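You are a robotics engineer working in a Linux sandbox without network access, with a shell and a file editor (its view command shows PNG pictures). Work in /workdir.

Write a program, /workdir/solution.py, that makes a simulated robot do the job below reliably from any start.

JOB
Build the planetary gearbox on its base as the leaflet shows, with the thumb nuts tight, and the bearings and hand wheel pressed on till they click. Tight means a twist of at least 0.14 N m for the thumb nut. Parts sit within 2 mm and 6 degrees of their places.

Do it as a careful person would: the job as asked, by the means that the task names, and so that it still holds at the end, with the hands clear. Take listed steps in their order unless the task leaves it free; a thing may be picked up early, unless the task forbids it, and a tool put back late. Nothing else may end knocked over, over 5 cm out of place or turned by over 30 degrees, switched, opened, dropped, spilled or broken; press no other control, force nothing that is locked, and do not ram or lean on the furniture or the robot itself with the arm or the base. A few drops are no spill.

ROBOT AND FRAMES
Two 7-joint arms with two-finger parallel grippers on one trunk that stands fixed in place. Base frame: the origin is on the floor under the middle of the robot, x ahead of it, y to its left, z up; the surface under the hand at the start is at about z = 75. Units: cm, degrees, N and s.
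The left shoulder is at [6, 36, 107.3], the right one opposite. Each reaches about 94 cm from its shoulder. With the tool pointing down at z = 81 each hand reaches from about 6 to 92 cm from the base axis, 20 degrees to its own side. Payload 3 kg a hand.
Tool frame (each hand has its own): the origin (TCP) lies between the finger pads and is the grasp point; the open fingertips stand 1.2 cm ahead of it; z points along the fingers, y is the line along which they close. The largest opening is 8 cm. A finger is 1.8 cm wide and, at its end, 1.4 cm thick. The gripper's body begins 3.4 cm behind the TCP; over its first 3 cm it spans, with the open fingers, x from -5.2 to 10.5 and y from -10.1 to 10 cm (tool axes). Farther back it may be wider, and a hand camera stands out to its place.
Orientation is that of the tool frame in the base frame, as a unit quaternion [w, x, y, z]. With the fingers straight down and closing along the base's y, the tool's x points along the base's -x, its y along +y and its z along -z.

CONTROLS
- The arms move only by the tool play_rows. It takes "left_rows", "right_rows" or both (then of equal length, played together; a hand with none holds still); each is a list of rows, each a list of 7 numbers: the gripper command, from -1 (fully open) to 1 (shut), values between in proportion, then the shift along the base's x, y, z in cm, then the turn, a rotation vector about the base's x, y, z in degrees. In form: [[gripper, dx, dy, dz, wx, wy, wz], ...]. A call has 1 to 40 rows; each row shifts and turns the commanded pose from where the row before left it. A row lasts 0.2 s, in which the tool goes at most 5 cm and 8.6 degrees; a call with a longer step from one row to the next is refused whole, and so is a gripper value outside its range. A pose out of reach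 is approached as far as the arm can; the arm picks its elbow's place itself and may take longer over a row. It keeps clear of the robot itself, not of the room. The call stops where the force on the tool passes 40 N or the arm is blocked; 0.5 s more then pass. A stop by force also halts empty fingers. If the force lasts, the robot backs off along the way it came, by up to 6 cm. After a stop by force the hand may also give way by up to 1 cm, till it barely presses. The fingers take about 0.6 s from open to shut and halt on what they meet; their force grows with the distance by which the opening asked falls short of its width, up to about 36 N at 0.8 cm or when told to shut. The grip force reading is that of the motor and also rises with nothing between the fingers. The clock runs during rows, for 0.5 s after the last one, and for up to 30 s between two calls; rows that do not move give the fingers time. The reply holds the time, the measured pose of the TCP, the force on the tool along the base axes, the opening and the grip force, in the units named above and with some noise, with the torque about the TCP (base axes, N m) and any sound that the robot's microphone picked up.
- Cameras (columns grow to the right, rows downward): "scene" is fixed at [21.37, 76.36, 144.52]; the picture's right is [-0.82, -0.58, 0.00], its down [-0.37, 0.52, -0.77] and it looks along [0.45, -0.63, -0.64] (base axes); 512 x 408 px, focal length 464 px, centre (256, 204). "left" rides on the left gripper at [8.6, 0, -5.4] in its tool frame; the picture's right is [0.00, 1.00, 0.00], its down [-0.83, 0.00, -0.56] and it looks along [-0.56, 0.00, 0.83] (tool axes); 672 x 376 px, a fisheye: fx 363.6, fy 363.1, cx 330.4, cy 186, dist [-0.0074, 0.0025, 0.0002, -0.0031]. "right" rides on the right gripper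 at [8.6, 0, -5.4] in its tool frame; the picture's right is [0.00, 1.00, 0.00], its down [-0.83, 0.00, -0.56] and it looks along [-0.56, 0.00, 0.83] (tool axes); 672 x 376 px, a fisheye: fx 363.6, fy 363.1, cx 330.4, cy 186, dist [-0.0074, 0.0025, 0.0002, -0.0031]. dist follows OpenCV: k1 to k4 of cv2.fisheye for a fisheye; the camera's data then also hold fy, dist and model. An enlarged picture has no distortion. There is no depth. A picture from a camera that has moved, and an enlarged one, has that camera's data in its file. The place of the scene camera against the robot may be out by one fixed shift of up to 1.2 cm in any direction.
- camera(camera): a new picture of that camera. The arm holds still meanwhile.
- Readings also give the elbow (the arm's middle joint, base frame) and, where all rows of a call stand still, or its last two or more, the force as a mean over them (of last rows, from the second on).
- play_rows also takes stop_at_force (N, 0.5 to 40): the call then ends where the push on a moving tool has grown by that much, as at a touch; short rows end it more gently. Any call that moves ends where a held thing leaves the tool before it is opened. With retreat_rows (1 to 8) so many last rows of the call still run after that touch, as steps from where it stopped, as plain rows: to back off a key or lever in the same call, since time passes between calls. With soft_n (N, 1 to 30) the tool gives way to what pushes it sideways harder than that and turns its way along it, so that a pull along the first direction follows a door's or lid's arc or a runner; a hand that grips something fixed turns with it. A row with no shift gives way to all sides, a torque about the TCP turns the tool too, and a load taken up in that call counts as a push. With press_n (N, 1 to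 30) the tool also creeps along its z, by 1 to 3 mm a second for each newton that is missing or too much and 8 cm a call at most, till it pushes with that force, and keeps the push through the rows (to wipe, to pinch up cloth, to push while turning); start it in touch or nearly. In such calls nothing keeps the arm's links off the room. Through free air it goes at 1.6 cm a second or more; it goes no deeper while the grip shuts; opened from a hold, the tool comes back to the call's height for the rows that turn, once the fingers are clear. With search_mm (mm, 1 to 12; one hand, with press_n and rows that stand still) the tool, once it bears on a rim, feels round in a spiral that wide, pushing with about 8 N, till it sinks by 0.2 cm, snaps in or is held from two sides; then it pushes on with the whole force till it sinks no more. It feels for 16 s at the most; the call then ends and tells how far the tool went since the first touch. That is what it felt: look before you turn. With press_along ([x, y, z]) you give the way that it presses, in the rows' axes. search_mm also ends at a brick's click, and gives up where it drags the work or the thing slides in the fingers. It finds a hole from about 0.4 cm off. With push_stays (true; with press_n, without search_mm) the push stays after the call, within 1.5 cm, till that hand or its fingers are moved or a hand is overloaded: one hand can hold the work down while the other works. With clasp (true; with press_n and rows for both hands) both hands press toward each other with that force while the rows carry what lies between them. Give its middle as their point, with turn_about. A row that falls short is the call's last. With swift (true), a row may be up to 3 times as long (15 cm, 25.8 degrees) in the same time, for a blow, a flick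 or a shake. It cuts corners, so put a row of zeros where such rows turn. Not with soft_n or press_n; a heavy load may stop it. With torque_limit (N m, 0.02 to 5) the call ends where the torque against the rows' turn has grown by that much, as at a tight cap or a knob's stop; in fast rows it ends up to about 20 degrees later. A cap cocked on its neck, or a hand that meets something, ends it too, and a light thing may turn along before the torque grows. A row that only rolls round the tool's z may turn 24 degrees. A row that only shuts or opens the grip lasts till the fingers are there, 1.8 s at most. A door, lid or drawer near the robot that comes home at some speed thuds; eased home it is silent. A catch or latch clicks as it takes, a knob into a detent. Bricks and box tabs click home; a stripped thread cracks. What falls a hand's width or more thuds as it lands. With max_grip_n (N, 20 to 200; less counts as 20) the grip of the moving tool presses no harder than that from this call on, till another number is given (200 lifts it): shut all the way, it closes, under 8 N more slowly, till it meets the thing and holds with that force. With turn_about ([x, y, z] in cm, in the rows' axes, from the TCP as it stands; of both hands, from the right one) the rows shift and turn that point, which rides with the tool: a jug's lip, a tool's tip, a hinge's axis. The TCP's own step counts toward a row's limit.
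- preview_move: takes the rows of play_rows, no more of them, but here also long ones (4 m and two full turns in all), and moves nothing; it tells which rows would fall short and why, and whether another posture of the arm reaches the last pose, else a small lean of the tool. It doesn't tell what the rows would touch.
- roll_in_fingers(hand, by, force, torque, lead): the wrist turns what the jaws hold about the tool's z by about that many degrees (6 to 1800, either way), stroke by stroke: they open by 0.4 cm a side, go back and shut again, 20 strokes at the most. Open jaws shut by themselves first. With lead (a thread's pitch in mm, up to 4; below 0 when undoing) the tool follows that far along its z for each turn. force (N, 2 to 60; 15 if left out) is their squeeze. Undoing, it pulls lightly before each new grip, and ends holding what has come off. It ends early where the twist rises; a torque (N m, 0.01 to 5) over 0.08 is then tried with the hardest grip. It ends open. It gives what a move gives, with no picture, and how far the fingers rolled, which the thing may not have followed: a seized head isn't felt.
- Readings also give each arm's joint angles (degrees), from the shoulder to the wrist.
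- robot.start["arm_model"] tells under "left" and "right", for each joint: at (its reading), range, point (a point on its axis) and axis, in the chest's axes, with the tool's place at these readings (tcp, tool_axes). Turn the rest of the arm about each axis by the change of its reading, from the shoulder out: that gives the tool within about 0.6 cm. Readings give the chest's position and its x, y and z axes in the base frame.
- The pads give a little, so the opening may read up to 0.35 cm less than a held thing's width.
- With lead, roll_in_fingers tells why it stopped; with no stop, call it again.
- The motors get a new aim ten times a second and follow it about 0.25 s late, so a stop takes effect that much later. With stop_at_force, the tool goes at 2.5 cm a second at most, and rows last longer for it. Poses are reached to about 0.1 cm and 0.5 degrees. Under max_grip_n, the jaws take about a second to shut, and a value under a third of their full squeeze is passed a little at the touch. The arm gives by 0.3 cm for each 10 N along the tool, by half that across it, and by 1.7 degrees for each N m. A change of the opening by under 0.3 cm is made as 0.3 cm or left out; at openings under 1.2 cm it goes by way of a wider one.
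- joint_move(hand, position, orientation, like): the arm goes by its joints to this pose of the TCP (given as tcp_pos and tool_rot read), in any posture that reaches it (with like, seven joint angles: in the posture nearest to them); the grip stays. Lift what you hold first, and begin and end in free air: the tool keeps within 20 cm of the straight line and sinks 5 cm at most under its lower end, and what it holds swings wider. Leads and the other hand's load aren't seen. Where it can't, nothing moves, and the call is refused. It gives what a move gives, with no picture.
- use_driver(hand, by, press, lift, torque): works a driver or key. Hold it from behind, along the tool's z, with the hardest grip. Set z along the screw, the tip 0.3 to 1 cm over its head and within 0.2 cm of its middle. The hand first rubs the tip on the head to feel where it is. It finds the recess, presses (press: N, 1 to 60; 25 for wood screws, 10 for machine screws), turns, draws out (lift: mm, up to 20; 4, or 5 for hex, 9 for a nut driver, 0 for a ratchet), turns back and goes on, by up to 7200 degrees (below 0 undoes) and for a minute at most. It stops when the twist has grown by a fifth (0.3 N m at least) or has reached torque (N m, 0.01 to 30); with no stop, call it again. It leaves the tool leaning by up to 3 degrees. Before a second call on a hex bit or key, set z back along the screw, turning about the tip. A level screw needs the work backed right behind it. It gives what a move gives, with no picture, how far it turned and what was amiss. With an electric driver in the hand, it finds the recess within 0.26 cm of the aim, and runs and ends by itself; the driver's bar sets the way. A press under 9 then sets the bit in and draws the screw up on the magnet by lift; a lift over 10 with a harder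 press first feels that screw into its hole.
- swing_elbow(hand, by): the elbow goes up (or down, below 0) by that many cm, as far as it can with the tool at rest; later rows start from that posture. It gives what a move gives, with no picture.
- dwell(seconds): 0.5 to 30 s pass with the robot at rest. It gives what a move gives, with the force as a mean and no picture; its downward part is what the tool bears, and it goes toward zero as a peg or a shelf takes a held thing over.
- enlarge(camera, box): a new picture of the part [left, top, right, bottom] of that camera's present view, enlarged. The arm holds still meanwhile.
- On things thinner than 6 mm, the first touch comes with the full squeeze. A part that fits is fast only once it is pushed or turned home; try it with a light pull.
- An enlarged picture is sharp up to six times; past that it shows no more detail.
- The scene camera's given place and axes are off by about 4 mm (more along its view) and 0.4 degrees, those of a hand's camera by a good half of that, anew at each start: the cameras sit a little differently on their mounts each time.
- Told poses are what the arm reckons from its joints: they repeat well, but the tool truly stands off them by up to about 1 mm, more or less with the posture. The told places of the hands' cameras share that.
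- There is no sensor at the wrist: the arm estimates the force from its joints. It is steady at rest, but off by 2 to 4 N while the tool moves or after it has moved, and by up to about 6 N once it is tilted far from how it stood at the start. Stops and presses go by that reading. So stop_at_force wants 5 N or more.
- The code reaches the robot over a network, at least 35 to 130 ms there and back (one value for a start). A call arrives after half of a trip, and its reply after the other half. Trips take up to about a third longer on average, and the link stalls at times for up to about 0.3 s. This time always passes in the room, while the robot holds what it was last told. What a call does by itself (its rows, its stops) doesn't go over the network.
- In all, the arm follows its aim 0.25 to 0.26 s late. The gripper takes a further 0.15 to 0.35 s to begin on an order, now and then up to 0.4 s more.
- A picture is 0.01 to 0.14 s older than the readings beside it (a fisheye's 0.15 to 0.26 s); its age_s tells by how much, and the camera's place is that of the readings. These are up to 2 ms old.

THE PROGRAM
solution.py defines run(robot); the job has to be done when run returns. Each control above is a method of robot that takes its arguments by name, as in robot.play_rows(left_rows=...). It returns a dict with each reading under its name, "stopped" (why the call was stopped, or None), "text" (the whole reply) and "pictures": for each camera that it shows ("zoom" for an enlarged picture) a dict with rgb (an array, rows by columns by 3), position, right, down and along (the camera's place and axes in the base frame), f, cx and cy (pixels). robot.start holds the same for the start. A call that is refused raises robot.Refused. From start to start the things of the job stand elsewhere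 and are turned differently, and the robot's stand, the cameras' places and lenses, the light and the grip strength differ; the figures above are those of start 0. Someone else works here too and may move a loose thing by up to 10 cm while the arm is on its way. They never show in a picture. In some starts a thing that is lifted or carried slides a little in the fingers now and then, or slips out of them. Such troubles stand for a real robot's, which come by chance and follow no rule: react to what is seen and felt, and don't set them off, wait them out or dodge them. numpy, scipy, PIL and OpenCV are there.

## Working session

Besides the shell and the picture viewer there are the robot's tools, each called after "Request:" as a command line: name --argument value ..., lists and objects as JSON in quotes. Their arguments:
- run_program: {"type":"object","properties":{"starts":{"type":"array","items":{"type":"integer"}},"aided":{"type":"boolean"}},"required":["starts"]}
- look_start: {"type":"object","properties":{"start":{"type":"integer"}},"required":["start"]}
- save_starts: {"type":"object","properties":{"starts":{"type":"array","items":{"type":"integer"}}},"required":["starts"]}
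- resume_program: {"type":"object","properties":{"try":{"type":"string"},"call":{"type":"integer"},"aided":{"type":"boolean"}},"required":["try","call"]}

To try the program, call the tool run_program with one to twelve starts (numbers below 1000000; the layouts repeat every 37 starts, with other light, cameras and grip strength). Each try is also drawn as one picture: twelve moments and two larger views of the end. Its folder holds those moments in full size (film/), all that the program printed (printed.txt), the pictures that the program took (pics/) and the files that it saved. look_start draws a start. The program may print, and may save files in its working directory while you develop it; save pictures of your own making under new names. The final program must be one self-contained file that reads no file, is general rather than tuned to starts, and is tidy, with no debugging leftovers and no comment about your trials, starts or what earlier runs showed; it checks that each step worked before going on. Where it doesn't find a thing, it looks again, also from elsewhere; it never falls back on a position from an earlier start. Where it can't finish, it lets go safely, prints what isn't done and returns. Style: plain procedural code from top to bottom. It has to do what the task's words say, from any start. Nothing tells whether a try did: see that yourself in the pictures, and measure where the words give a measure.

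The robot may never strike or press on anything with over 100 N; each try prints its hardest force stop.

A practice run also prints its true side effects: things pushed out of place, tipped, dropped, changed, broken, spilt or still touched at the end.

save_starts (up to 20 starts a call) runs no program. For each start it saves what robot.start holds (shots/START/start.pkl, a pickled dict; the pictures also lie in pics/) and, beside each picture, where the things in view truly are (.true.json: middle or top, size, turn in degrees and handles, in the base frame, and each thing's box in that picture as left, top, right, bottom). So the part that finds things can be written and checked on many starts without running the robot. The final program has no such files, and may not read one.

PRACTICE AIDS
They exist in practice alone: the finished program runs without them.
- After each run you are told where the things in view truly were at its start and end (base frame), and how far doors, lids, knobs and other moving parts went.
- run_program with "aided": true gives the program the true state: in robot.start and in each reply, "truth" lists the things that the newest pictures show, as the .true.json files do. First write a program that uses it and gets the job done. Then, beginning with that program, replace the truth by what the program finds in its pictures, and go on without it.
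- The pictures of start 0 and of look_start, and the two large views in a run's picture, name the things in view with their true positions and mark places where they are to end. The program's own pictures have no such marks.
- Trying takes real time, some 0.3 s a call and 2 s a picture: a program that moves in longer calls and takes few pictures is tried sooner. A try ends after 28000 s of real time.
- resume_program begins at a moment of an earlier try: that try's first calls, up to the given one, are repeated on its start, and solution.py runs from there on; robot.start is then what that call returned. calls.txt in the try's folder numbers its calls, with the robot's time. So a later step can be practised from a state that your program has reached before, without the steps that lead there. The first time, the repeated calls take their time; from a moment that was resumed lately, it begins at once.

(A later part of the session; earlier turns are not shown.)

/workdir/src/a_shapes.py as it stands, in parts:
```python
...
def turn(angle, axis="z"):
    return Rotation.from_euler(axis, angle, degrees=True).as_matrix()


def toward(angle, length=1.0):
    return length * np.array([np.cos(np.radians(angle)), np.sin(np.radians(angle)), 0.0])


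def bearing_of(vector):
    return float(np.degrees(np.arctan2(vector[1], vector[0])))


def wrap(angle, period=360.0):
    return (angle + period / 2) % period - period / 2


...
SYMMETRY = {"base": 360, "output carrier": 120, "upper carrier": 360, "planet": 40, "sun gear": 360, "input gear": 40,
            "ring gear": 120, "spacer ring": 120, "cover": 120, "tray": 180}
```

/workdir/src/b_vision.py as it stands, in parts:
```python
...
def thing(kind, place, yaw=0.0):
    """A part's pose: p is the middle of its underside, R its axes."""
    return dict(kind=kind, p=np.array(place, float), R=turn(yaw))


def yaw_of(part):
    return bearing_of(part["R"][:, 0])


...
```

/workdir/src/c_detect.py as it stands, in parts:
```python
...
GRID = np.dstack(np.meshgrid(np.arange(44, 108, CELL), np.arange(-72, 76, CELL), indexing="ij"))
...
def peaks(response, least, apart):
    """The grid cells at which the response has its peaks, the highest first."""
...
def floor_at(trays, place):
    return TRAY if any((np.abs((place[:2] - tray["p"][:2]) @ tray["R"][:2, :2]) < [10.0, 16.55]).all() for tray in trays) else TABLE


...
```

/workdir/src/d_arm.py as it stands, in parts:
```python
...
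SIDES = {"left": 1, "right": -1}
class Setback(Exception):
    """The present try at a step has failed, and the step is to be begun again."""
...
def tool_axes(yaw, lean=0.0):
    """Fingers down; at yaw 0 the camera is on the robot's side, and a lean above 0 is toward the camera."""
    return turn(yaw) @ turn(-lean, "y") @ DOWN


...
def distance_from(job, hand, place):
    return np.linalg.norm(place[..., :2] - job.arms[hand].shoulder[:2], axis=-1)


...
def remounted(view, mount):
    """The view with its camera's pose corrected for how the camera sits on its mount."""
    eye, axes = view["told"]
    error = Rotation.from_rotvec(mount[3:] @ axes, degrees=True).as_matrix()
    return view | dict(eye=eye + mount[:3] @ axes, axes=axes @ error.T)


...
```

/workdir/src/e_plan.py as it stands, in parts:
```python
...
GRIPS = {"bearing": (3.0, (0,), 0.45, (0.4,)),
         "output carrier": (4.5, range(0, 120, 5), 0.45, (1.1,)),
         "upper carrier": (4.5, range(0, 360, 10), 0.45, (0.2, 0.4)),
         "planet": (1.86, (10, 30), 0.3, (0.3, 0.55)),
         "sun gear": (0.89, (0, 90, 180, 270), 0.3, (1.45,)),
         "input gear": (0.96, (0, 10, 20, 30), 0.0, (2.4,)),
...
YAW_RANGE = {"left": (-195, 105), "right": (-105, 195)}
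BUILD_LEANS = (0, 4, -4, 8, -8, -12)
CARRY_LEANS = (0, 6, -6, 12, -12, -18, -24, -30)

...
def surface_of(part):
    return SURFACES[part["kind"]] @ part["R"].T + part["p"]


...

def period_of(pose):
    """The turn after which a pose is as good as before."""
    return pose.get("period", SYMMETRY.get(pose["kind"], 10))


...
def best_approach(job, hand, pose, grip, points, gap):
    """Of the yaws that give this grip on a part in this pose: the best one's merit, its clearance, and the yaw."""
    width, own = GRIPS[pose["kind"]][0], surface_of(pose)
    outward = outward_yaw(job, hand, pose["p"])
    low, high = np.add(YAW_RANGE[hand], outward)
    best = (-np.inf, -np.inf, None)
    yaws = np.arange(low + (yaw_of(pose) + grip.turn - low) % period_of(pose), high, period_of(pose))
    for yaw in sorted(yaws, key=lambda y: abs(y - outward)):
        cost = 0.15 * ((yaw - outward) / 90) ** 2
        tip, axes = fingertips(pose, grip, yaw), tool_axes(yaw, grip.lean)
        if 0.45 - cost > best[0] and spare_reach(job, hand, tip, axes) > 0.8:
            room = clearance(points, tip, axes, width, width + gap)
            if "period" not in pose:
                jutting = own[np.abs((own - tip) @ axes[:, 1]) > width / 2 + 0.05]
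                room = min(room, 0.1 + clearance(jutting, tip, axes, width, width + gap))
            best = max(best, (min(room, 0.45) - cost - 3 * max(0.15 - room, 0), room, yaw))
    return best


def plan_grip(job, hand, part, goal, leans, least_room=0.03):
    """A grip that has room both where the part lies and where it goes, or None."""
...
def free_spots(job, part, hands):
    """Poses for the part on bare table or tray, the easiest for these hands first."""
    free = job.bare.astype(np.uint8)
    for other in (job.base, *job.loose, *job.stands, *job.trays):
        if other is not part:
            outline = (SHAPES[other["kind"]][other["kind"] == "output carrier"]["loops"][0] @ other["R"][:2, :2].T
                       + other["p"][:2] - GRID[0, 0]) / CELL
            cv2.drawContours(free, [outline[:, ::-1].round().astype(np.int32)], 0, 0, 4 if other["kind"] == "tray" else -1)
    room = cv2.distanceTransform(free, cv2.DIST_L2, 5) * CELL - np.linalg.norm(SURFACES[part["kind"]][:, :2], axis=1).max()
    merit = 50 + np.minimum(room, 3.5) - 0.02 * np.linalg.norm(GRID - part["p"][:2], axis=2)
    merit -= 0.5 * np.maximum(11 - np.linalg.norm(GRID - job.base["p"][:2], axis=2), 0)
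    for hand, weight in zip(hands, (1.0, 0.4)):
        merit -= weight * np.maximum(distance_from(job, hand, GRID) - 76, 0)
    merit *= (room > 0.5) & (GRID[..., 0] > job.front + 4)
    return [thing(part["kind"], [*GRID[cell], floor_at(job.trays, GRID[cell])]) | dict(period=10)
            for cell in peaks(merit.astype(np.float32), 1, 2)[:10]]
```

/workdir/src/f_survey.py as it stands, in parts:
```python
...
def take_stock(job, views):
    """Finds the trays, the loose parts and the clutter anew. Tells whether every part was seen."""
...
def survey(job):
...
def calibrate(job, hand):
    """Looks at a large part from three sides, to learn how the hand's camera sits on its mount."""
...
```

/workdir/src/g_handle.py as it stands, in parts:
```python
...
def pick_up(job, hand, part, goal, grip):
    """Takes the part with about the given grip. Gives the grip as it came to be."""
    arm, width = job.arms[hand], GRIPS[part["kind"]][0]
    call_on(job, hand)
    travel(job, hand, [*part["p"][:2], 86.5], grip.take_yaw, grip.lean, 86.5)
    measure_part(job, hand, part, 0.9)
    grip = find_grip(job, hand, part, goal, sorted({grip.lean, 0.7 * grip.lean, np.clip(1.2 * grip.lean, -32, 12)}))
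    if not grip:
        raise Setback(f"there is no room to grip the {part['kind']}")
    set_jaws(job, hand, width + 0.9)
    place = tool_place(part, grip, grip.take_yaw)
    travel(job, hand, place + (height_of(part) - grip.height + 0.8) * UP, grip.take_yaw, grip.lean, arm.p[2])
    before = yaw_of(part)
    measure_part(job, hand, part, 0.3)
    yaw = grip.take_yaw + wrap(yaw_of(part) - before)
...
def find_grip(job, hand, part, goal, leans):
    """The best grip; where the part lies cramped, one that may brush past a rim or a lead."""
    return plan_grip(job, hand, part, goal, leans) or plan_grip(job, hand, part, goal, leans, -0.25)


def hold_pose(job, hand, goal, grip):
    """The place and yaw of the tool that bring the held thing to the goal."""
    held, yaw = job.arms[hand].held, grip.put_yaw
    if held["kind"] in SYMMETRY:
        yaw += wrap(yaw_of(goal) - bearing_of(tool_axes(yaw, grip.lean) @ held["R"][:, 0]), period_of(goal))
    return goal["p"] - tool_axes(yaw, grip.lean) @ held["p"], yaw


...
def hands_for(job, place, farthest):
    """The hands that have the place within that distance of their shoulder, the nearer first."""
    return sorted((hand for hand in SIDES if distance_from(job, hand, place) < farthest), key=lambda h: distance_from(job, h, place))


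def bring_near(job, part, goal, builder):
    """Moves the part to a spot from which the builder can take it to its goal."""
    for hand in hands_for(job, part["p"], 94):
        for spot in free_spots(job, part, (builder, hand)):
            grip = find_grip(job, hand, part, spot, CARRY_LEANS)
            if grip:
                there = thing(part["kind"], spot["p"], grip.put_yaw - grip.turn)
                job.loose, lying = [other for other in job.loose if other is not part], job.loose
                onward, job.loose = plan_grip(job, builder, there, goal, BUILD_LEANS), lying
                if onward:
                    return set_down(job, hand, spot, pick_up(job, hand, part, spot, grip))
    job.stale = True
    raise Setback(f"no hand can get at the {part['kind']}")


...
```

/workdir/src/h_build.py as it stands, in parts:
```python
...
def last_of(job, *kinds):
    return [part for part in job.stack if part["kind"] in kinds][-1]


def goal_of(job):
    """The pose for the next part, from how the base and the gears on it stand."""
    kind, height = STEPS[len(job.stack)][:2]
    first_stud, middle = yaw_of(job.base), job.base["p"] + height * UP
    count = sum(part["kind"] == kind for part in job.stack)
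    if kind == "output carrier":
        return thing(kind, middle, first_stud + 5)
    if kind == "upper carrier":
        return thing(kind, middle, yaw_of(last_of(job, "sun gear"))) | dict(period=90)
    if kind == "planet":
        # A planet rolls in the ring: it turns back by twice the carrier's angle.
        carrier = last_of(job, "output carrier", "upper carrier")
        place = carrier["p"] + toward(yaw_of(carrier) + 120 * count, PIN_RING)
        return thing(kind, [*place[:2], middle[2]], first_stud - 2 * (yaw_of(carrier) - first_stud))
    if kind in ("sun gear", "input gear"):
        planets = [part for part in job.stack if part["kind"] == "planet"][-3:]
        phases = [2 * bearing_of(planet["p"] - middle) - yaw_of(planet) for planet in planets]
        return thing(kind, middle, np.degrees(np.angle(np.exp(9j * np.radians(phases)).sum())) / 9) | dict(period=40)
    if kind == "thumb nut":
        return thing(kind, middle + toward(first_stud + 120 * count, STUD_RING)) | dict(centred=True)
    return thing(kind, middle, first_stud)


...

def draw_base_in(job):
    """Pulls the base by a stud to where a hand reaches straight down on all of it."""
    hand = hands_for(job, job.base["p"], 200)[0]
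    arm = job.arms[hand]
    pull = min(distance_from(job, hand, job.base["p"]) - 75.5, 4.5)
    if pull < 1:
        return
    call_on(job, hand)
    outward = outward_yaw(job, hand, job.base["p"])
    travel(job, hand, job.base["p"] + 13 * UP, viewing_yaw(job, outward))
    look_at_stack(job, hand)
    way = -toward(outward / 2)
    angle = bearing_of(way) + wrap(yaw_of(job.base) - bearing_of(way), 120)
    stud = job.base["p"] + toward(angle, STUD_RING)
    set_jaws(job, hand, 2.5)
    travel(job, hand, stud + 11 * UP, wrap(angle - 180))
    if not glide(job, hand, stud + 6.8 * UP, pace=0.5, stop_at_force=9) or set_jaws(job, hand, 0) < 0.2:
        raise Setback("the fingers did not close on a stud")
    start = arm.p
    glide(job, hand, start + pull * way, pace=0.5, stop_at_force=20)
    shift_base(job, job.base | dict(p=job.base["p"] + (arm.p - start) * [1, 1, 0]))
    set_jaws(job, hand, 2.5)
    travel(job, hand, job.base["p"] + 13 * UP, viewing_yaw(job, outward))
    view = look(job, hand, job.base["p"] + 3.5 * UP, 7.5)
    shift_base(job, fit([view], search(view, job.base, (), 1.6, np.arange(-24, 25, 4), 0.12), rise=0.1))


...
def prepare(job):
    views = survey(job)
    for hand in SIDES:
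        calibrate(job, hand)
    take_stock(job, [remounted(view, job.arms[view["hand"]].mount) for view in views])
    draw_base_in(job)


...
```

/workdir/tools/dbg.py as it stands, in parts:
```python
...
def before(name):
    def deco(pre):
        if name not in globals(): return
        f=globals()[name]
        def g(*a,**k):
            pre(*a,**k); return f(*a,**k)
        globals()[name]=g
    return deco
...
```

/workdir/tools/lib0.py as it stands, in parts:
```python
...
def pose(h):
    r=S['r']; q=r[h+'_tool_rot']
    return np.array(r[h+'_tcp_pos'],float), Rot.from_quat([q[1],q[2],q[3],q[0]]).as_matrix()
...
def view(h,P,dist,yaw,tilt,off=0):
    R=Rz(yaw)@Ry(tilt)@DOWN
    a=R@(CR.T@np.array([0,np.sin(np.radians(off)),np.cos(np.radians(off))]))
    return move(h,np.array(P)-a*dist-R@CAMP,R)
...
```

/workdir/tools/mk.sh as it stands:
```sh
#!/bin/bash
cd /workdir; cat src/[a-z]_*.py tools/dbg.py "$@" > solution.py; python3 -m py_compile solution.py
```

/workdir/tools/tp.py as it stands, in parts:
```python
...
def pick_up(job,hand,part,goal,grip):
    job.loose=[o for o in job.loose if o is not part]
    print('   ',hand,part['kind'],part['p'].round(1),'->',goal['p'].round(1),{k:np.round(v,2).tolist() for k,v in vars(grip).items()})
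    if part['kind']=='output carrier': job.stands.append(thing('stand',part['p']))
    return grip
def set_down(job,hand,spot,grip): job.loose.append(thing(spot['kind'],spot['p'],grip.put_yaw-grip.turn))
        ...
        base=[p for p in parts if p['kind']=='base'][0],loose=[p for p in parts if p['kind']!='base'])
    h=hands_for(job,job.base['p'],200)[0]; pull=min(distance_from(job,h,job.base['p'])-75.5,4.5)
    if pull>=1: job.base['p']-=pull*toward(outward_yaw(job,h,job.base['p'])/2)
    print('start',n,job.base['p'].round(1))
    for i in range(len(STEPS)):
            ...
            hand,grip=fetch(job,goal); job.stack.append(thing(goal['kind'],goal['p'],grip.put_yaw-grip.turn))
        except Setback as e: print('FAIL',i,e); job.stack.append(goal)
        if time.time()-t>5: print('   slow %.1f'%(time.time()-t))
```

```bash
cd /workdir && python3 - <<'E'
s=open('src/e_plan.py').read()
s=s.replace('''def period_of(pose):
    """The turn after which a pose is as good as before."""
    return pose.get("period", SYMMETRY.get(pose["kind"], 10))
''','''def like_yaws(pose):
    """The yaws at which a part would be as good as in this pose."""
    return yaw_of(pose) + np.array(pose.get("turns", np.arange(0, 360, SYMMETRY.get(pose["kind"], 10))))
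''')
s=s.replace('''    yaws = np.arange(low + (yaw_of(pose) + grip.turn - low) % period_of(pose), high, period_of(pose))
    for yaw in sorted(yaws, key=lambda y: abs(y - outward)):''','''    yaws = low + (like_yaws(pose) + grip.turn - low) % 360
    for yaw in sorted(yaws[yaws < high], key=lambda y: abs(y - outward)):''')
s=s.replace('''            if "period" not in pose:
''','''            if pose["kind"] in ("planet", "ring gear", "spacer ring", "cover"):
''')
s=s.replace('''    width, own = GRIPS[pose["kind"]][0], surface_of(pose)
''','''    width = GRIPS[pose["kind"]][0]
''')
s=s.replace('''                jutting = own[''','''                own = surface_of(pose | dict(R=turn(yaw - grip.turn)))
                jutting = own[''')
s=s.replace('''    return [thing(part["kind"], [*GRID[cell], floor_at(job.trays, GRID[cell])]) | dict(period=10)
            for cell in peaks(merit.astype(np.float32), 1, 2)[:10]]''','''    spots = []
    while len(spots) < 10 and merit.max() > 0:
        place = GRID[np.unravel_index(merit.argmax(), merit.shape)]
        spots.append(thing(part["kind"], [*place, floor_at(job.trays, place)]) | dict(turns=np.arange(0, 360, 10)))
        merit *= np.linalg.norm(GRID - place, axis=2) > 2.5
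    return spots''')
s=s.replace("BUILD_LEANS = (0, 4, -4, 8, -8, -12)\nCARRY_LEANS = (0, 6, -6, 12, -12, -18, -24, -30)","SMALL_LEANS = (0, 4, -4, 8, -8, -12)\nLARGE_LEANS = (0, 6, -6, 12, -12, -18, -24, -30)")
open('src/e_plan.py','w').write(s)
s=open('src/g_handle.py').read()
s=s.replace('''        yaw += wrap(yaw_of(goal) - bearing_of(tool_axes(yaw, grip.lean) @ held["R"][:, 0]), period_of(goal))''','''        yaw += min(wrap(like_yaws(goal) - bearing_of(tool_axes(yaw, grip.lean) @ held["R"][:, 0])), key=abs)''')
a=s.index('def bring_near')
s=s[:a]+'''def plan_ferry(job, part, goal, builders, leans):
    """A hand, a spot and a grip to bring the part to where a builder can take it on to its goal, or None."""
    without = SimpleNamespace(**vars(job) | dict(loose=[other for other in job.loose if other is not part]))
    for builder in builders:
        for hand in hands_for(job, part["p"], 94):
            for spot in free_spots(job, part, (builder, hand)):
                grip = find_grip(job, hand, part, spot, LARGE_LEANS)
                if grip and plan_grip(without, builder, thing(part["kind"], spot["p"], grip.put_yaw - grip.turn), goal, leans):
                    return hand, spot, grip


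def fetch(job, goal):
    """Gets a part for the goal into a hand that can put it there. Gives that hand and its grip."""
    for leans, farthest in ((SMALL_LEANS, 83), (SMALL_LEANS, 83), (LARGE_LEANS, 88), (LARGE_LEANS, 88)):
        builders = hands_for(job, goal["p"], farthest)
        parts = [part for part in job.loose if part["kind"] == goal["kind"]]
        if not builders or not parts:
            continue
        parts.sort(key=lambda part: distance_from(job, builders[0], part["p"]))
        for hand in builders:
            for part in parts:
                grip = plan_grip(job, hand, part, goal, leans)
                if grip:
                    return hand, pick_up(job, hand, part, goal, grip)
        ferry = plan_ferry(job, parts[0], goal, builders, leans)
        if ferry:
            hand, spot, grip = ferry
            set_down(job, hand, spot, pick_up(job, hand, parts[0], spot, grip))
    job.stale = True
    raise Setback(f"no {goal['kind']} is to be had")
'''
open('src/g_handle.py','w').write(s)
s=open('src/h_build.py').read()
s=s.replace('''        return thing(kind, middle, yaw_of(last_of(job, "sun gear"))) | dict(period=90)''','''        # Of the four ways onto the sun's square, those with the pins near the studs leave room to grip the planets.
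        square = yaw_of(last_of(job, "sun gear"))
        return thing(kind, middle, square) | dict(turns=[a for a in (0, 90, 180, 270) if abs(wrap(square + a - first_stud, 120)) < 32])''')
s=s.replace("| dict(period=40)","| dict(turns=range(0, 360, 40))")
s=s.replace('''    pull = min(distance_from(job, hand, job.base["p"]) - 75.5, 4.5)
    if pull < 1:
        return
''','''    goal = base_spot(job, hand)
    if np.linalg.norm(goal - job.base["p"]) < 1:
        return
''')
s=s.replace('''    way = -toward(outward / 2)
''','''    way = goal - job.base["p"]
''').replace("start + pull * way","start + way")
s=s.replace('''def draw_base_in(job):''','''def base_spot(job, hand):
    """The nearest place for the base at which the hand reaches all its studs and it is clear of other things."""
    things = np.vstack([job.clutter, *map(surface_of, job.trays + job.loose)])
    spots = [job.base["p"] + toward(angle, length) for angle in range(120, 241, 10) for length in np.arange(0, 12, 0.5)]
    return min(spots, key=lambda spot: np.linalg.norm(spot - job.base["p"]) + 5 * max(distance_from(job, hand, spot) - 75.2, 0)
               + 8 * max(job.front + 7 - spot[0], 0) + max(8.6 - np.linalg.norm((things - spot)[:, :2], axis=1).min(), 0) ** 2)


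def draw_base_in(job):''')
s=s.replace('''    views = survey(job)
    for hand in SIDES:
        calibrate(job, hand)
    take_stock(job, [remounted(view, job.arms[view["hand"]].mount) for view in views])
    draw_base_in(job)
''','''    survey(job)
    for hand in ("right", "left"):
        calibrate(job, hand)
    draw_base_in(job)
    job.stale = True
''')
open('src/h_build.py','w').write(s)
s=open('tools/tp.py').read()
a=s.index("    h=hands_for"); b=s.index("    print('start'")
s=s[:a]+"    h=hands_for(job,job.base['p'],200)[0]; old=job.base['p']; job.base['p']=base_spot(job,h); print('pull',h,(job.base['p']-old).round(1))\n"+s[b:]
open('tools/tp.py','w').write(s)
E
(python3 tools/tp.py 4 16 6 0 13 15 > tmp/o1 2>&1 & python3 tools/tp.py 10 9 14 17 18 19 > tmp/o2 2>&1; wait);  grep -hE "start|FAIL|slow|Error|pull|line" tmp/o1 tmp/o2 | paste -sd' ' | fold -w 220; grep -hE "lean': (-1[3-9]|-[23][0-9])" tmp/o1 tmp/o2 | sed "s/'//g; s/take_yaw/ty/; s/put_yaw/py/; s/offset/o/; s/height/h/; s/, cost: [0-9.]*//" | cut -c1-170
```

```text
pull right [-6.4  1.1  0. ] start 4 [72.5 -0.8 75. ] pull left [-2.8  1.   0. ] start 16 [77.2 11.8 75. ] pull left [-6.  0.  0.] start 6 [74.6  4.9 75. ]    slow 36.5 FAIL 15 no bearing is to be had    slow 28.1 FAIL 18
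 no thumb nut is to be had    slow 19.5 pull left [-3.8  1.4  0. ] start 0 [78.2 15.3 75. ] pull left [0. 0. 0.] start 13 [76.5 10.8 75. ] pull left [0. 0. 0.] start 15 [77.2 21.1 75. ] pull left [-2.8  1.   0. ] start 1
0 [77.3 12.1 75. ]    slow 72.0 pull left [-2.5  0.   0. ] start 9 [72.1  0.6 75. ] pull left [0. 0. 0.] start 14 [75.1 15.3 75. ] pull left [-0.4  0.3  0. ] start 17 [74.3  5.4 75. ] pull left [-3.5  0.   0. ] start 18 
[76.6 10.  75. ] pull left [0. 0. 0.] start 19 [76.8 13.8 75. ]
    right upper carrier [86.1 -5.8 75.4] -> [71.2  4.  75. ] {turn: 170, o: -0.21, h: 0.54, lean: -24, ty: 169.7, py: -70.0, rooms: [0.96, 0.56]}
    right input gear [ 93.2 -29.6  75. ] -> [71.2  4.  75. ] {turn: 30, o: 0.3, h: 2.82, lean: -30, ty: 172.89, py: -60.0, rooms: [9.0, 0.48]}
    right upper carrier [ 86.3 -10.7  75.4] -> [ 78.2 -13.5  75.4] {turn: 170, o: 0.03, h: 0.45, lean: -18, ty: 168.68, py: 80.0, rooms: [0.96, 1.48]}
    right upper carrier [87.8 -5.8 75.4] -> [ 76.8 -28.2  75.4] {turn: 200, o: -0.15, h: 0.62, lean: -30, ty: 177.95, py: 60.0, rooms: [0.85, 0.72]}
    right upper carrier [ 76.8 -28.2  75.4] -> [77.3 12.1 79.6] {turn: 250, o: 0.69, h: 0.54, lean: -24, ty: 110.0, py: 220.89, rooms: [0.53, 0.14]}
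    right hand wheel [ 91.9 -35.2  75. ] -> [71.2  3.2 75. ] {turn: 0, o: 0.6, h: 1.22, lean: -30, ty: 150.0, py: -60.0, rooms: [0.4, 0.56]}
    right thumb nut [ 88.8 -23.2  75. ] -> [66.5  5.2 75. ] {turn: 0, o: 0.48, h: 0.75, lean: -18, ty: 170.0, py: 60.0, rooms: [0.77, 0.6]}
    right planet [ 88.4 -16.6  75. ] -> [71.8 -2.  75.4] {turn: 30, o: 0.54, h: 0.64, lean: -24, ty: 184.95, py: -30.0, rooms: [0.33, 0.72]}
```

```bash
cd /workdir && python3 - <<'E'
s=open('src/e_plan.py').read()
s=s.replace('''    free = job.bare.astype(np.uint8)
''','''    free = (job.bare & (GRID[..., 0] > job.front + 1)).astype(np.uint8)
''').replace("    merit *= (room > 0.5) & (GRID[..., 0] > job.front + 4)\n","    merit *= room > 0.3\n")
open('src/e_plan.py','w').write(s)
s=open('tools/tp.py').read()
s=s.replace("job.stack.append(goal)\n","""job.stack.append(goal); part=min((p for p in job.loose if p['kind']==goal['kind']),key=lambda p:distance_from(job,'left',p['p'])); print('    part',part['p']); [print('    spot',s['p'],(lambda g:g and vars(g))(find_grip(job,'right',part,s,LARGE_LEANS))) for s in free_spots(job,part,('left','right'))]\n""")
open('tools/tp.py','w').write(s)
E
(python3 tools/tp.py 6 > tmp/o1 2>&1 & python3 tools/tp.py 10 > tmp/o2 2>&1; wait); cat tmp/o1 tmp/o2 | grep -E "spot|part|FAIL|carrier|slow"| sed "s/'//g; s/take_yaw/ty/; s/put_yaw/py/; s/offset/o/; s/height/h/; s/, cost: [0-9.]*//; s/np.float64//g" | cut -c1-170
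```

```text
    left output carrier [86.2 19.5 75.4] -> [80. 53. 75.] {turn: 0, o: -0.12, h: 1.27, lean: 12, ty: -0.77, py: 10.0, rooms: [1.74, 1.54]}
    left output carrier [80. 53. 75.] -> [74.6  4.9 76.5] {turn: 55, o: 0.41, h: 1.16, lean: 4, ty: 65.0, py: 30.62, rooms: [2.75, 0.28]}
    right upper carrier [ 86.3 -10.7  75.4] -> [ 78.2 -13.5  75.4] {turn: 170, o: 0.03, h: 0.45, lean: -18, ty: 168.68, py: 80.0, rooms: [0.96, 1.48]}
    right upper carrier [ 78.2 -13.5  75.4] -> [74.6  4.9 79.6] {turn: 90, o: 0.3, h: 0.4, lean: 0, ty: -0.0, py: 30.62, rooms: [0.72, 0.45]}
   slow 38.0
FAIL 15 no bearing is to be had
    part [ 94.02515598 -31.50109213  74.9999782 ]
    spot [69.75 -4.   75.  ] None
    spot [69.75 12.25 75.  ] None
    spot [78.  17.5 75.4] None
    spot [78.25 20.   75.4 ] None
    spot [74.5 -7.  75.4] None
    spot [78.75 22.5  75.4 ] None
    spot [74.25 18.5  75.4 ] None
    spot [76.5 -9.  75.4] None
    spot [78.25 25.   75.4 ] None
    spot [76.25 23.   75.4 ] None
   slow 26.5
    left output carrier [86.3 25.9 75.4] -> [77.3 12.1 76.5] {turn: 50, o: 0.22, h: 1.21, lean: 8, ty: 46.5, py: 35.89, rooms: [1.59, 0.13]}
    right upper carrier [87.8 -5.8 75.4] -> [70.8  3.2 75. ] {turn: 200, o: -0.15, h: 0.62, lean: -30, ty: 177.95, py: -70.0, rooms: [0.85, 0.57]}
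    left upper carrier [70.8  3.2 75. ] -> [77.3 12.1 79.6] {turn: 340, o: -0.15, h: 0.4, lean: 0, ty: 70.0, py: -139.11, rooms: [0.83, 0.45]}
   slow 5.5
```

View /workdir/tmp/det6.png

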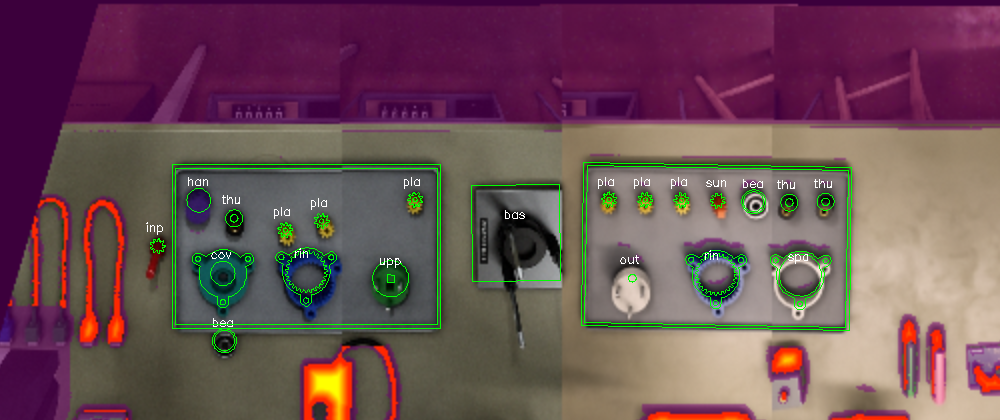

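```bash
cd /workdir && sed -i 's/^SMALL_LEANS = .*/SMALL_LEANS = (0, 4, -4, 7, -8, 10, -12)/; s/^LARGE_LEANS = .*/LARGE_LEANS = (0, 6, -6, 12, -12, -18, -24, -30, -36, -42)/' src/e_plan.py && sed -i 's/np.clip(1.2 \* grip.lean, -32, 12)/np.clip(1.15 * grip.lean, -43, 12)/' src/g_handle.py && python3 tools/tp.py 6 | grep -E "spot|part|FAIL|carrier|slow|bear|nut"| sed "s/'//g; s/take_yaw/ty/; s/put_yaw/py/; s/offset/o/; s/height/h/; s/, cost: [0-9.]*//; s/np.float64//g" | cut -c1-170; tools/mk.sh
```

```text
    left bearing [76.7 34.6 75.4] -> [74.6  4.9 76.6] {turn: 0, o: 0.26, h: 0.46, lean: 4, ty: -40.0, py: 30.62, rooms: [0.51, 0.11]}
    left output carrier [86.2 19.5 75.4] -> [80. 53. 75.] {turn: 0, o: -0.12, h: 1.27, lean: 12, ty: -0.77, py: 10.0, rooms: [1.74, 1.54]}
    left output carrier [80. 53. 75.] -> [74.6  4.9 76.5] {turn: 55, o: 0.23, h: 1.2, lean: 7, ty: 65.0, py: 30.62, rooms: [2.92, 0.33]}
    right upper carrier [ 86.3 -10.7  75.4] -> [ 78.2 -13.5  75.4] {turn: 170, o: 0.03, h: 0.45, lean: -18, ty: 168.68, py: 80.0, rooms: [0.96, 1.48]}
    right upper carrier [ 78.2 -13.5  75.4] -> [74.6  4.9 79.6] {turn: 90, o: 0.3, h: 0.4, lean: 0, ty: -0.0, py: 30.62, rooms: [0.72, 0.45]}
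   slow 58.8
    right bearing [ 94.  -31.5  75. ] -> [69.8 -4.  75. ] {turn: 0, o: 0.21, h: 0.9, lean: -36, ty: 180.0, py: -50.0, rooms: [0.49, 0.47]}
    left bearing [69.8 -4.  75. ] -> [74.6  4.9 82.6] {turn: 0, o: -0.0, h: 0.4, lean: 0, ty: -70.0, py: -29.38, rooms: [0.36, 0.14]}
    left thumb nut [76.8 39.1 75.4] -> [74.5  8.5 83.7] {turn: 0, o: 0.0, h: 0.5, lean: 0, ty: 0.0, py: -30.0, rooms: [0.5, 0.45]}
    left thumb nut [76.7 43.6 75.4] -> [71.5  3.1 83.7] {turn: 0, o: 0.0, h: 0.5, lean: 0, ty: 60.0, py: -20.0, rooms: [0.51, 0.72]}
    right thumb nut [ 78.7 -30.3  75.4] -> [69.5 -5.8 75. ] {turn: 0, o: 0.0, h: 0.5, lean: 0, ty: 10.0, py: 20.0, rooms: [0.59, 0.61]}
    left thumb nut [69.5 -5.8 75. ] -> [77.7  3.2 83.7] {turn: 0, o: 0.0, h: 0.5, lean: 0, ty: 10.0, py: -20.0, rooms: [0.44, 0.77]}
```

Request:
run_program --starts '[0,6,14]'

```text
start 0: the program crashed; ended at 759 s after 467 calls; force stops 0; side effects: gb spacer is still touched; picture: runs/015_start0/film.png
truly, at the start (base frame, cm): gearbox base middle [81.6, 14.0, 79.4], turned -20.0 degrees; output carrier middle [74.4, 32.2, 76.9], turned -97.0 degrees; upper carrier middle [74.4, -2.4, 76.4], turned 73.0 degrees; planet gear middle [65.3, 39.2, 76.0], turned -97.0 degrees; planet gear middle [64.8, 34.8, 76.0], turned -80.0 degrees; planet gear middle [64.3, 30.3, 76.0], turned -63.0 degrees; ring gear middle [75.4, 42.6, 76.0], turned -97.0 degrees; planet gear middle [66.0, 2.0, 76.0], turned -90.0 degrees; planet gear middle [66.0, -2.5, 76.0], turned -73.0 degrees; planet gear middle [66.0, -7.0, 76.0], turned -56.0 degrees; ring gear middle [75.7, -11.5, 76.0], turned -90.0 degrees; sun gear middle [65.8, 43.7, 76.5], turned -97.0 degrees; input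 gear middle [66.0, -11.5, 77.5], turned -90.0 degrees; spacer ring middle [76.6, 53.1, 76.0], turned -97.0 degrees; gearbox cover middle [75.7, -22.0, 75.9], turned -90.0 degrees; large bearing middle [66.4, 48.2, 75.8], turned -97.0 degrees
truly, at the end (base frame, cm): gearbox base middle [78.5, 15.4, 79.4], turned -26.0 degrees; output carrier middle [78.5, 15.4, 78.0], turned -140.0 degrees; upper carrier middle [78.5, 15.5, 80.7], turned 105.0 degrees; planet gear middle [79.5, 14.1, 78.9], turned -145.0 degrees; planet gear middle [76.9, 15.1, 78.9], turned -62.0 degrees; planet gear middle [79.1, 16.9, 78.9], turned 50.0 degrees; ring gear middle [78.9, 14.8, 79.0], turned -146.0 degrees; planet gear middle [66.0, 2.0, 76.0], turned -90.0 degrees; planet gear middle [66.0, -2.5, 76.0], turned -73.0 degrees; planet gear middle [66.0, -7.0, 76.0], turned -56.0 degrees; ring gear middle [75.7, -11.5, 76.0], turned -90.0 degrees; sun gear middle [78.5, 15.5, 79.4], turned -76.0 degrees; input gear middle [66.0, -11.5, 77.5], turned -90.0 degrees; spacer ring middle [78.9, 14.8, 80.1], turned -146.0 degrees; gearbox cover middle [75.7, -22.0, 75.9], turned -90.0 degrees; large bearing middle [78.5, 15.4, 76.9], turned -133.0 degrees
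pick left spacer ring [76.15 53.16 75.4 ] yaw 113.3 tilt [-0. -0.] s 0.52 -> [78.5 15.4 79.5] {'turn': 60, 'offset': 0.3, 'height': 0.25, 'lean': 0, 'cost': 0.02, 'take_yaw': 53.33, 'put_yaw': 3.71, 'rooms': [0.48, 0.17]}
  located spacer ring [76.04 53.12 75.44] yaw 113.4 tilt [-0. -0.] s 0.91 [-0.12 -0.04  0.04] dbg_0426
  located spacer ring [76.02 53.09 75.43] yaw 113.4 tilt [-0. -0.] s 0.88 [-0.02 -0.02 -0.01] dbg_0431
  held spacer ring [76.05 53.07 78.46] yaw 113.4 tilt [0.  0.1] s 0.81 moved [-0.01 -0.03 -0.01] [0.  0.1 0. ] w 5.85 dbg_0437
  grip {'turn': 60, 'offset': 0.3, 'height': 0.25, 'lean': 0, 'cost': 0.02, 'take_yaw': 53.37, 'put_yaw': 3.71, 'rooms': [0.48, 0.17]}
  base base [78.5  15.37 75.01] yaw 63.7 tilt [-0. -0.] s 0.73 [0.01 0.   0.01] dbg_0441
      pla r 1.627 a 124.7 h 3.308 yaw -3.9 t 0.1 s 0.55 | pla r 1.633 a -116.3 h 3.336 yaw -8.2 t 0.3 s 0.74 | sun r 0.019 a 178.2 h 3.342 yaw -137.4 t 0.4 s 0.38 | upp r 0.133 a 50.9 h 4.628 yaw 128.0 t 0.4 s 0.65
  base base [78.5  15.37 74.98] yaw 63.6 tilt [-0. -0.] s 0.75 [ 0.    0.   -0.02] dbg_0445
      pla r 1.627 a 124.7 h 3.308 yaw -3.9 t 0.1 s 0.55 | pla r 1.633 a -116.3 h 3.336 yaw -8.2 t 0.3 s 0.74 | sun r 0.019 a 178.2 h 3.342 yaw -137.4 t 0.4 s 0.38 | upp r 0.131 a 54.9 h 4.625 yaw 132.0 t 0.4 s 0.78
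  held spacer ring [78.49 15.39 84.33] yaw 63.8 tilt [-1.8 -0.2] s 0.43 moved [0.05 0.02 0.19] [-0.1 -2.1 -0.2] w 5.81 dbg_0446
  approach [ 0.058 -0.038  4.599] F [-0.6  0.3  0.9]
    [456] >> stopped in row 6 (left hand): the force on the tool changed by as much as was asked; the commanded pose now lies on the row's line, as far along as the tool got | 
    [456] play: p [78.29 15.32 85.65] err [ 0.03 -0.04  4.55] F [-0.8, 0.9, 1.3] M [-0.18, 0.09, -0.1] w 5.81 t 729.7
    [459] wiggled: p [78.22 15.33 85.22] err [-0.04 -0.03 -0.04] F [-2.4, -1.2, 0.1] M [0.11, 0.3, 0.16] w 5.81 t 737.4
    [460] >> stopped in row 9 (left hand): the force on the tool changed by as much as was asked; the commanded pose now lies on the row's line, as far along as the tool got | 
    [460] play: p [78.23 15.34 84.63] err [-0.03 -0.02  3.53] F [0.6, 0.3, -0.1] M [-0.19, 0.16, 0.06] w 5.81 t 739.9
    [463] wiggled: p [78.26 15.38 84.21] err [ 0.    0.02 -0.05] F [-1.0, 0.1, 0.7] M [0.14, 0.04, -0.05] w 5.81 t 747.6
    [466] wiggled: p [78.28 15.34 81.39] err [ 0.02 -0.02  0.29] F [-1.8, -0.3, 7.9] M [0.04, 0.05, 0.13] w 5.81 t 758.5
  inserted False [ 0.018 -0.026  0.287] F [-2.4 -0.5  8.5]
not in

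start 6: the program crashed; ended at 1157 s after 755 calls; force stops 0; side effects: gb bearing1 is still touched; picture: runs/015_start6/film.png
truly, at the start (base frame, cm): gearbox base middle [80.5, 5.0, 79.4], turned 1.0 degrees; output carrier middle [86.2, 19.5, 76.9], turned -91.0 degrees; upper carrier middle [85.8, -11.0, 76.4], turned -90.0 degrees; planet gear middle [76.5, 25.6, 76.0], turned -91.0 degrees; planet gear middle [76.4, 21.1, 76.0], turned -74.0 degrees; planet gear middle [76.4, 16.6, 76.0], turned -57.0 degrees; ring gear middle [86.2, 30.0, 76.0], turned -91.0 degrees; planet gear middle [76.0, -8.0, 76.0], turned -90.0 degrees; planet gear middle [79.6, -24.3, 76.0], turned -26.0 degrees; planet gear middle [78.7, -19.6, 76.0], turned 7.0 degrees; ring gear middle [85.7, -21.5, 76.0], turned -90.0 degrees; sun gear middle [76.6, 30.1, 76.5], turned -91.0 degrees; input gear middle [81.7, -40.1, 77.1], turned -32.0 degrees; spacer ring middle [86.4, 40.5, 76.0], turned -91.0 degrees; gearbox cover middle [85.7, -32.0, 75.9], turned -90.0 degrees; large bearing middle [76.7, 34.6, 75.8], turned -91.0 degrees
truly, at the end (base frame, cm): gearbox base middle [75.2, 3.9, 79.4], turned -21.0 degrees; output carrier middle [75.2, 3.8, 78.0], turned -139.0 degrees; upper carrier middle [75.1, 3.9, 80.6], turned -173.0 degrees; planet gear middle [76.3, 2.6, 78.9], turned -133.0 degrees; planet gear middle [75.7, 5.4, 78.9], turned 26.0 degrees; planet gear middle [73.6, 3.5, 78.9], turned 26.0 degrees; planet gear middle [75.3, 2.3, 81.2], turned -104.0 degrees; planet gear middle [73.7, 4.5, 81.2], turned -30.0 degrees; planet gear middle [76.5, 4.9, 81.2], turned 49.0 degrees; ring gear middle [75.6, 3.4, 81.3], turned -141.0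 degrees; sun gear middle [75.2, 3.9, 79.4], turned -83.0 degrees; input gear middle [75.1, 3.8, 82.7], turned -18.0 degrees; spacer ring middle [75.6, 3.3, 80.1], turned -141.0 degrees; gearbox cover middle [75.6, 3.4, 82.4], turned -141.0 degrees; large bearing middle [75.2, 3.9, 76.9], turned -43.0 degrees; large bearing middle [85.7, -23.5, 85.8], turned 17.0 degrees
.38] yaw -0.2 tilt [-0.3 -0.1] s 0.78 moved [-0.02  0.02  0.  ] [ 0.2 -0.2  0. ] w 5.87 dbg_0707
  grip {'turn': 60, 'offset': 0.41, 'height': 0.26, 'lean': 4, 'cost': 0.11, 'take_yaw': 59.87, 'put_yaw': 8.78, 'rooms': [0.45, 0.15]}
  base base [75.14  3.98 75.  ] yaw 68.7 tilt [-0.  0.] s 0.79 [0.02 0.03 0.01] dbg_0711
      pla r 1.603 a -152.4 h 5.598 yaw -13.1 t 0.3 s 0.86 | pla r 1.650 a -30.5 h 5.617 yaw -19.0 t 0.2 s 0.78 | pla r 1.648 a 88.2 h 5.611 yaw -18.4 t 0.5 s 0.59 | inp r 0.027 a 120.4 h 5.587 yaw -7.0 t 0.1 s 0.81
  base base [75.13  3.97 74.98] yaw 68.8 tilt [-0.  0.] s 0.83 [-0.01 -0.01 -0.02] dbg_0715
      pla r 1.603 a -152.2 h 5.599 yaw -13.5 t 0.3 s 0.77 | pla r 1.650 a -30.6 h 5.617 yaw -18.7 t 0.2 s 1.00 | pla r 1.658 a 88.1 h 5.611 yaw -18.8 t 0.5 s 0.90 | inp r 0.041 a 141.8 h 5.587 yaw -6.7 t 0.1 s 0.77
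  held cover [75.16  3.91 85.3 ] yaw -51.3 tilt [-0.4 -0.1] s 0.81 moved [-0.02 -0.06  0.04] [ 0.1 -0.2 -0.2] w 5.87 dbg_0716
  approach [1.800e-02 2.000e-03 3.126e+00] F [-0.4 -0.3  0.6]
  inserted True [0.038 0.032 0.036] F [-0.5 -0.5  3.9]
  base base [75.11  3.97 74.98] yaw 68.7 tilt [-0.  0.] s 0.74 [-0.02  0.01 -0.01] dbg_0733
      pla r 1.650 a -30.6 h 5.617 yaw -18.7 t 0.2 s 1.00 | pla r 1.658 a 88.1 h 5.611 yaw -18.8 t 0.5 s 0.90 | inp r 0.019 a 40.8 h 5.588 yaw -5.2 t 0.1 s 0.77
  SEAT cover r 0.045 a -15.7 h 6.889 yaw -0.1 tilt 0.5 s 0.84 None
=== checkpoint 15 call 733 t 1121.7 real 1415
STEP 15 bearing
pick right bearing [ 93.54 -31.75  75.  ] yaw 0.0 tilt [0. 0.] s 0.73 -> [70. -3. 75.] {'turn': 0, 'offset': 0.21, 'height': 0.9, 'lean': -36, 'cost': 0.55, 'take_yaw': 180.0, 'put_yaw': -70.0, 'rooms': [0.5, 0.43]}
  located bearing [ 93.57 -31.68  75.01] yaw 0.0 tilt [0. 0.] s 0.96 [0.03 0.06 0.01] dbg_0738
  located bearing [ 93.57 -31.73  75.04] yaw 0.0 tilt [0. 0.] s 0.96 [ 0.   -0.04  0.03] dbg_0743
  held bearing [ 93.59 -31.8   78.03] yaw -0.0 tilt [ 0.7 -0.2] s 0.94 moved [-0.01  0.02  0.  ] [ 0.3 -0.7  0.2] w 2.85 dbg_0749
  grip {'turn': 0, 'offset': 0.21, 'height': 0.9, 'lean': -36, 'cost': 0.55, 'take_yaw': 180.0, 'put_yaw': -70.0, 'rooms': [0.53, 0.43]}
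    [751] >> None | right hand out of reach, approached as far as the arm can: row 12 (row 12: the arm is stretched; short by 0.4 cm and 4.0 degrees)
    [753] >> None | right hand out of reach, approached as far as the arm can: row 2 (row 2: the arm is stretched; short by 0.6 cm and 4.0 degrees)
Setback: the right hand did not get to [70. -3. 79.]
held

start 14: the program crashed; ended at 601 s after 392 calls; force stops 1, the hardest at 40 N; side effects: gb carrier1 is still touched; picture: runs/015_start14/film.png
truly, at the start (base frame, cm): gearbox base middle [75.4, 15.3, 79.4], turned 84.0 degrees; output carrier middle [77.3, 31.4, 76.9], turned -87.0 degrees; upper carrier middle [76.0, -3.2, 76.4], turned 66.0 degrees; planet gear middle [67.2, 36.8, 76.0], turned -87.0 degrees; planet gear middle [67.4, 32.3, 76.0], turned -70.0 degrees; planet gear middle [67.7, 27.8, 76.0], turned -53.0 degrees; ring gear middle [76.6, 41.8, 76.0], turned -87.0 degrees; planet gear middle [66.0, 2.0, 76.0], turned -90.0 degrees; planet gear middle [67.5, -3.2, 76.0], turned 1.0 degrees; planet gear middle [66.0, -7.0, 76.0], turned -56.0 degrees; ring gear middle [75.7, -11.5, 76.0], turned -90.0 degrees; sun gear middle [66.9, 41.3, 76.5], turned -87.0 degrees; input gear middle [69.2, -15.4, 77.5], turned -117.0 degrees; spacer ring middle [76.0, 52.3, 76.0], turned -87.0 degrees; gearbox cover middle [75.7, -22.0, 75.9], turned -90.0 degrees; large bearing middle [66.7, 45.8, 75.8], turned -87.0 degrees
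truly, at the end (base frame, cm): gearbox base middle [75.7, 14.2, 79.4], turned 96.0 degrees; output carrier middle [75.7, 14.2, 77.9], turned -18.0 degrees; upper carrier middle [75.4, 15.3, 81.5], turned -153.0 degrees; planet gear middle [76.2, 15.8, 78.9], turned -25.0 degrees; planet gear middle [74.2, 13.8, 78.9], turned -72.0 degrees; planet gear middle [76.9, 13.0, 78.9], turned -62.0 degrees; ring gear middle [76.1, 13.7, 79.0], turned -144.0 degrees; planet gear middle [66.0, 2.0, 76.0], turned -90.0 degrees; planet gear middle [67.5, -3.2, 76.0], turned 1.0 degrees; planet gear middle [66.0, -7.0, 76.0], turned -56.0 degrees; ring gear middle [75.7, -11.5, 76.0], turned -90.0 degrees; sun gear middle [75.8, 14.1, 79.4], turned -150.0 degrees; input gear middle [69.2, -15.4, 77.5], turned -117.0 degrees; spacer ring middle [76.0, 52.3, 76.0], turned -87.0 degrees; gearbox cover middle [75.7, -22.0, 75.9], turned -90.0 degrees; large bearing middle [75.7, 14.2, 76.9], turned -120.0 degrees
 3.350 yaw -12.0 t 0.2 s 0.78 | pla r 1.598 a 124.6 h 3.350 yaw -9.2 t 0.3 s 0.91 | sun r 0.017 a -59.6 h 3.347 yaw -59.0 t 0.8 s 0.68
  SEAT sun gear r 0.019 a -62.5 h 3.356 yaw -59.0 tilt 0.7 s 0.68 None
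=== checkpoint 07 call 347 t 523.5 real 697
STEP 7 upper carrier
pick left upper carrier [75.96 -3.25 75.4 ] yaw 155.8 tilt [-0.  0.] s 0.86 -> [75.3 15.2 79.6] {'turn': 150, 'offset': -0.04, 'height': 0.46, 'lean': 4, 'cost': 0.18, 'take_yaw': -54.19, 'put_yaw': -5.37, 'rooms': [1.03, 0.39]}
  located upper carrier [75.93 -3.28 75.38] yaw 156.4 tilt [-0.  0.] s 0.86 [-0.03 -0.02 -0.02] dbg_0351
  located upper carrier [75.94 -3.29 75.39] yaw 156.5 tilt [-0.  0.] s 0.85 [ 0.01 -0.01  0.01] dbg_0356
  held upper carrier [75.85 -3.34 78.39] yaw 156.3 tilt [0.  0.2] s 0.81 moved [ 0.04 -0.09 -0.01] [ 0.1 -0.1  0.1] w 4.35 dbg_0362
  grip {'turn': 150, 'offset': 0.12, 'height': 0.44, 'lean': 2.8, 'cost': 0.17, 'take_yaw': -53.59, 'put_yaw': -5.37, 'rooms': [1.07, 0.4]}
  base base [75.3  15.22 74.98] yaw 173.6 tilt [0. 0.] s 0.81 [-0.02 -0.02 -0.02] dbg_0367
      pla r 1.619 a -114.8 h 3.288 yaw -10.5 t 0.3 s 0.88 | pla r 1.662 a 6.3 h 3.349 yaw -12.1 t 0.2 s 0.76 | pla r 1.634 a 124.1 h 3.349 yaw -9.4 t 0.3 s 0.83 | sun r 0.022 a -109.5 h 3.356 yaw -58.7 t 0.7 s 0.67
  base base [75.28 15.23 74.97] yaw 173.6 tilt [0. 0.] s 0.84 [-0.01  0.01 -0.02] dbg_0371
      pla r 1.618 a -115.4 h 3.288 yaw -10.5 t 0.3 s 0.76 | pla r 1.674 a 5.9 h 3.349 yaw -12.1 t 0.2 s 0.78 | pla r 1.630 a 124.0 h 3.349 yaw -10.3 t 0.3 s 0.74 | sun r 0.012 a 115.8 h 3.356 yaw -56.5 t 0.7 s 0.46
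  held upper carrier [75.25 15.33 81.18] yaw -155.0 tilt [-0.1  0.2] s 0.83 moved [0.07 0.09 0.  ] [-0.1  0.   0.1] w 4.35 dbg_0372
  approach [-0.035 -0.101  1.22 ] F [1.4 3.7 0.6]
    [382] >> stopped in row 14 (left hand): the force on the tool changed by as much as was asked; the commanded pose now lies on the row's line, as far along as the tool got | 
    [382] play: p [75.3  15.06 82.22] err [ 0.03 -0.1   0.95] F [0.8, 0.3, -0.2] M [0.1, 0.17, -0.04] w 4.35 t 573.9
    [385] wiggled: p [75.27 15.01 82.19] err [-0.   -0.15  0.37] F [-0.5, -0.4, 7.5] M [0.0, 0.0, -0.1] w 4.35 t 581.5
    [388] wiggled: p [75.31 14.96 82.14] err [ 0.04 -0.2   0.38] F [-1.1, -2.0, 8.8] M [0.29, -0.07, -0.06] w 4.35 t 590.2
    [391] wiggled: p [75.26 14.97 82.11] err [-0.01 -0.19  0.38] F [0.4, 1.6, 7.1] M [-0.09, 0.05, -0.07] w 4.35 t 599.0
  inserted False [ 0.083 -0.151  0.831] F [-1.3  2.4 15. ]
not in
```

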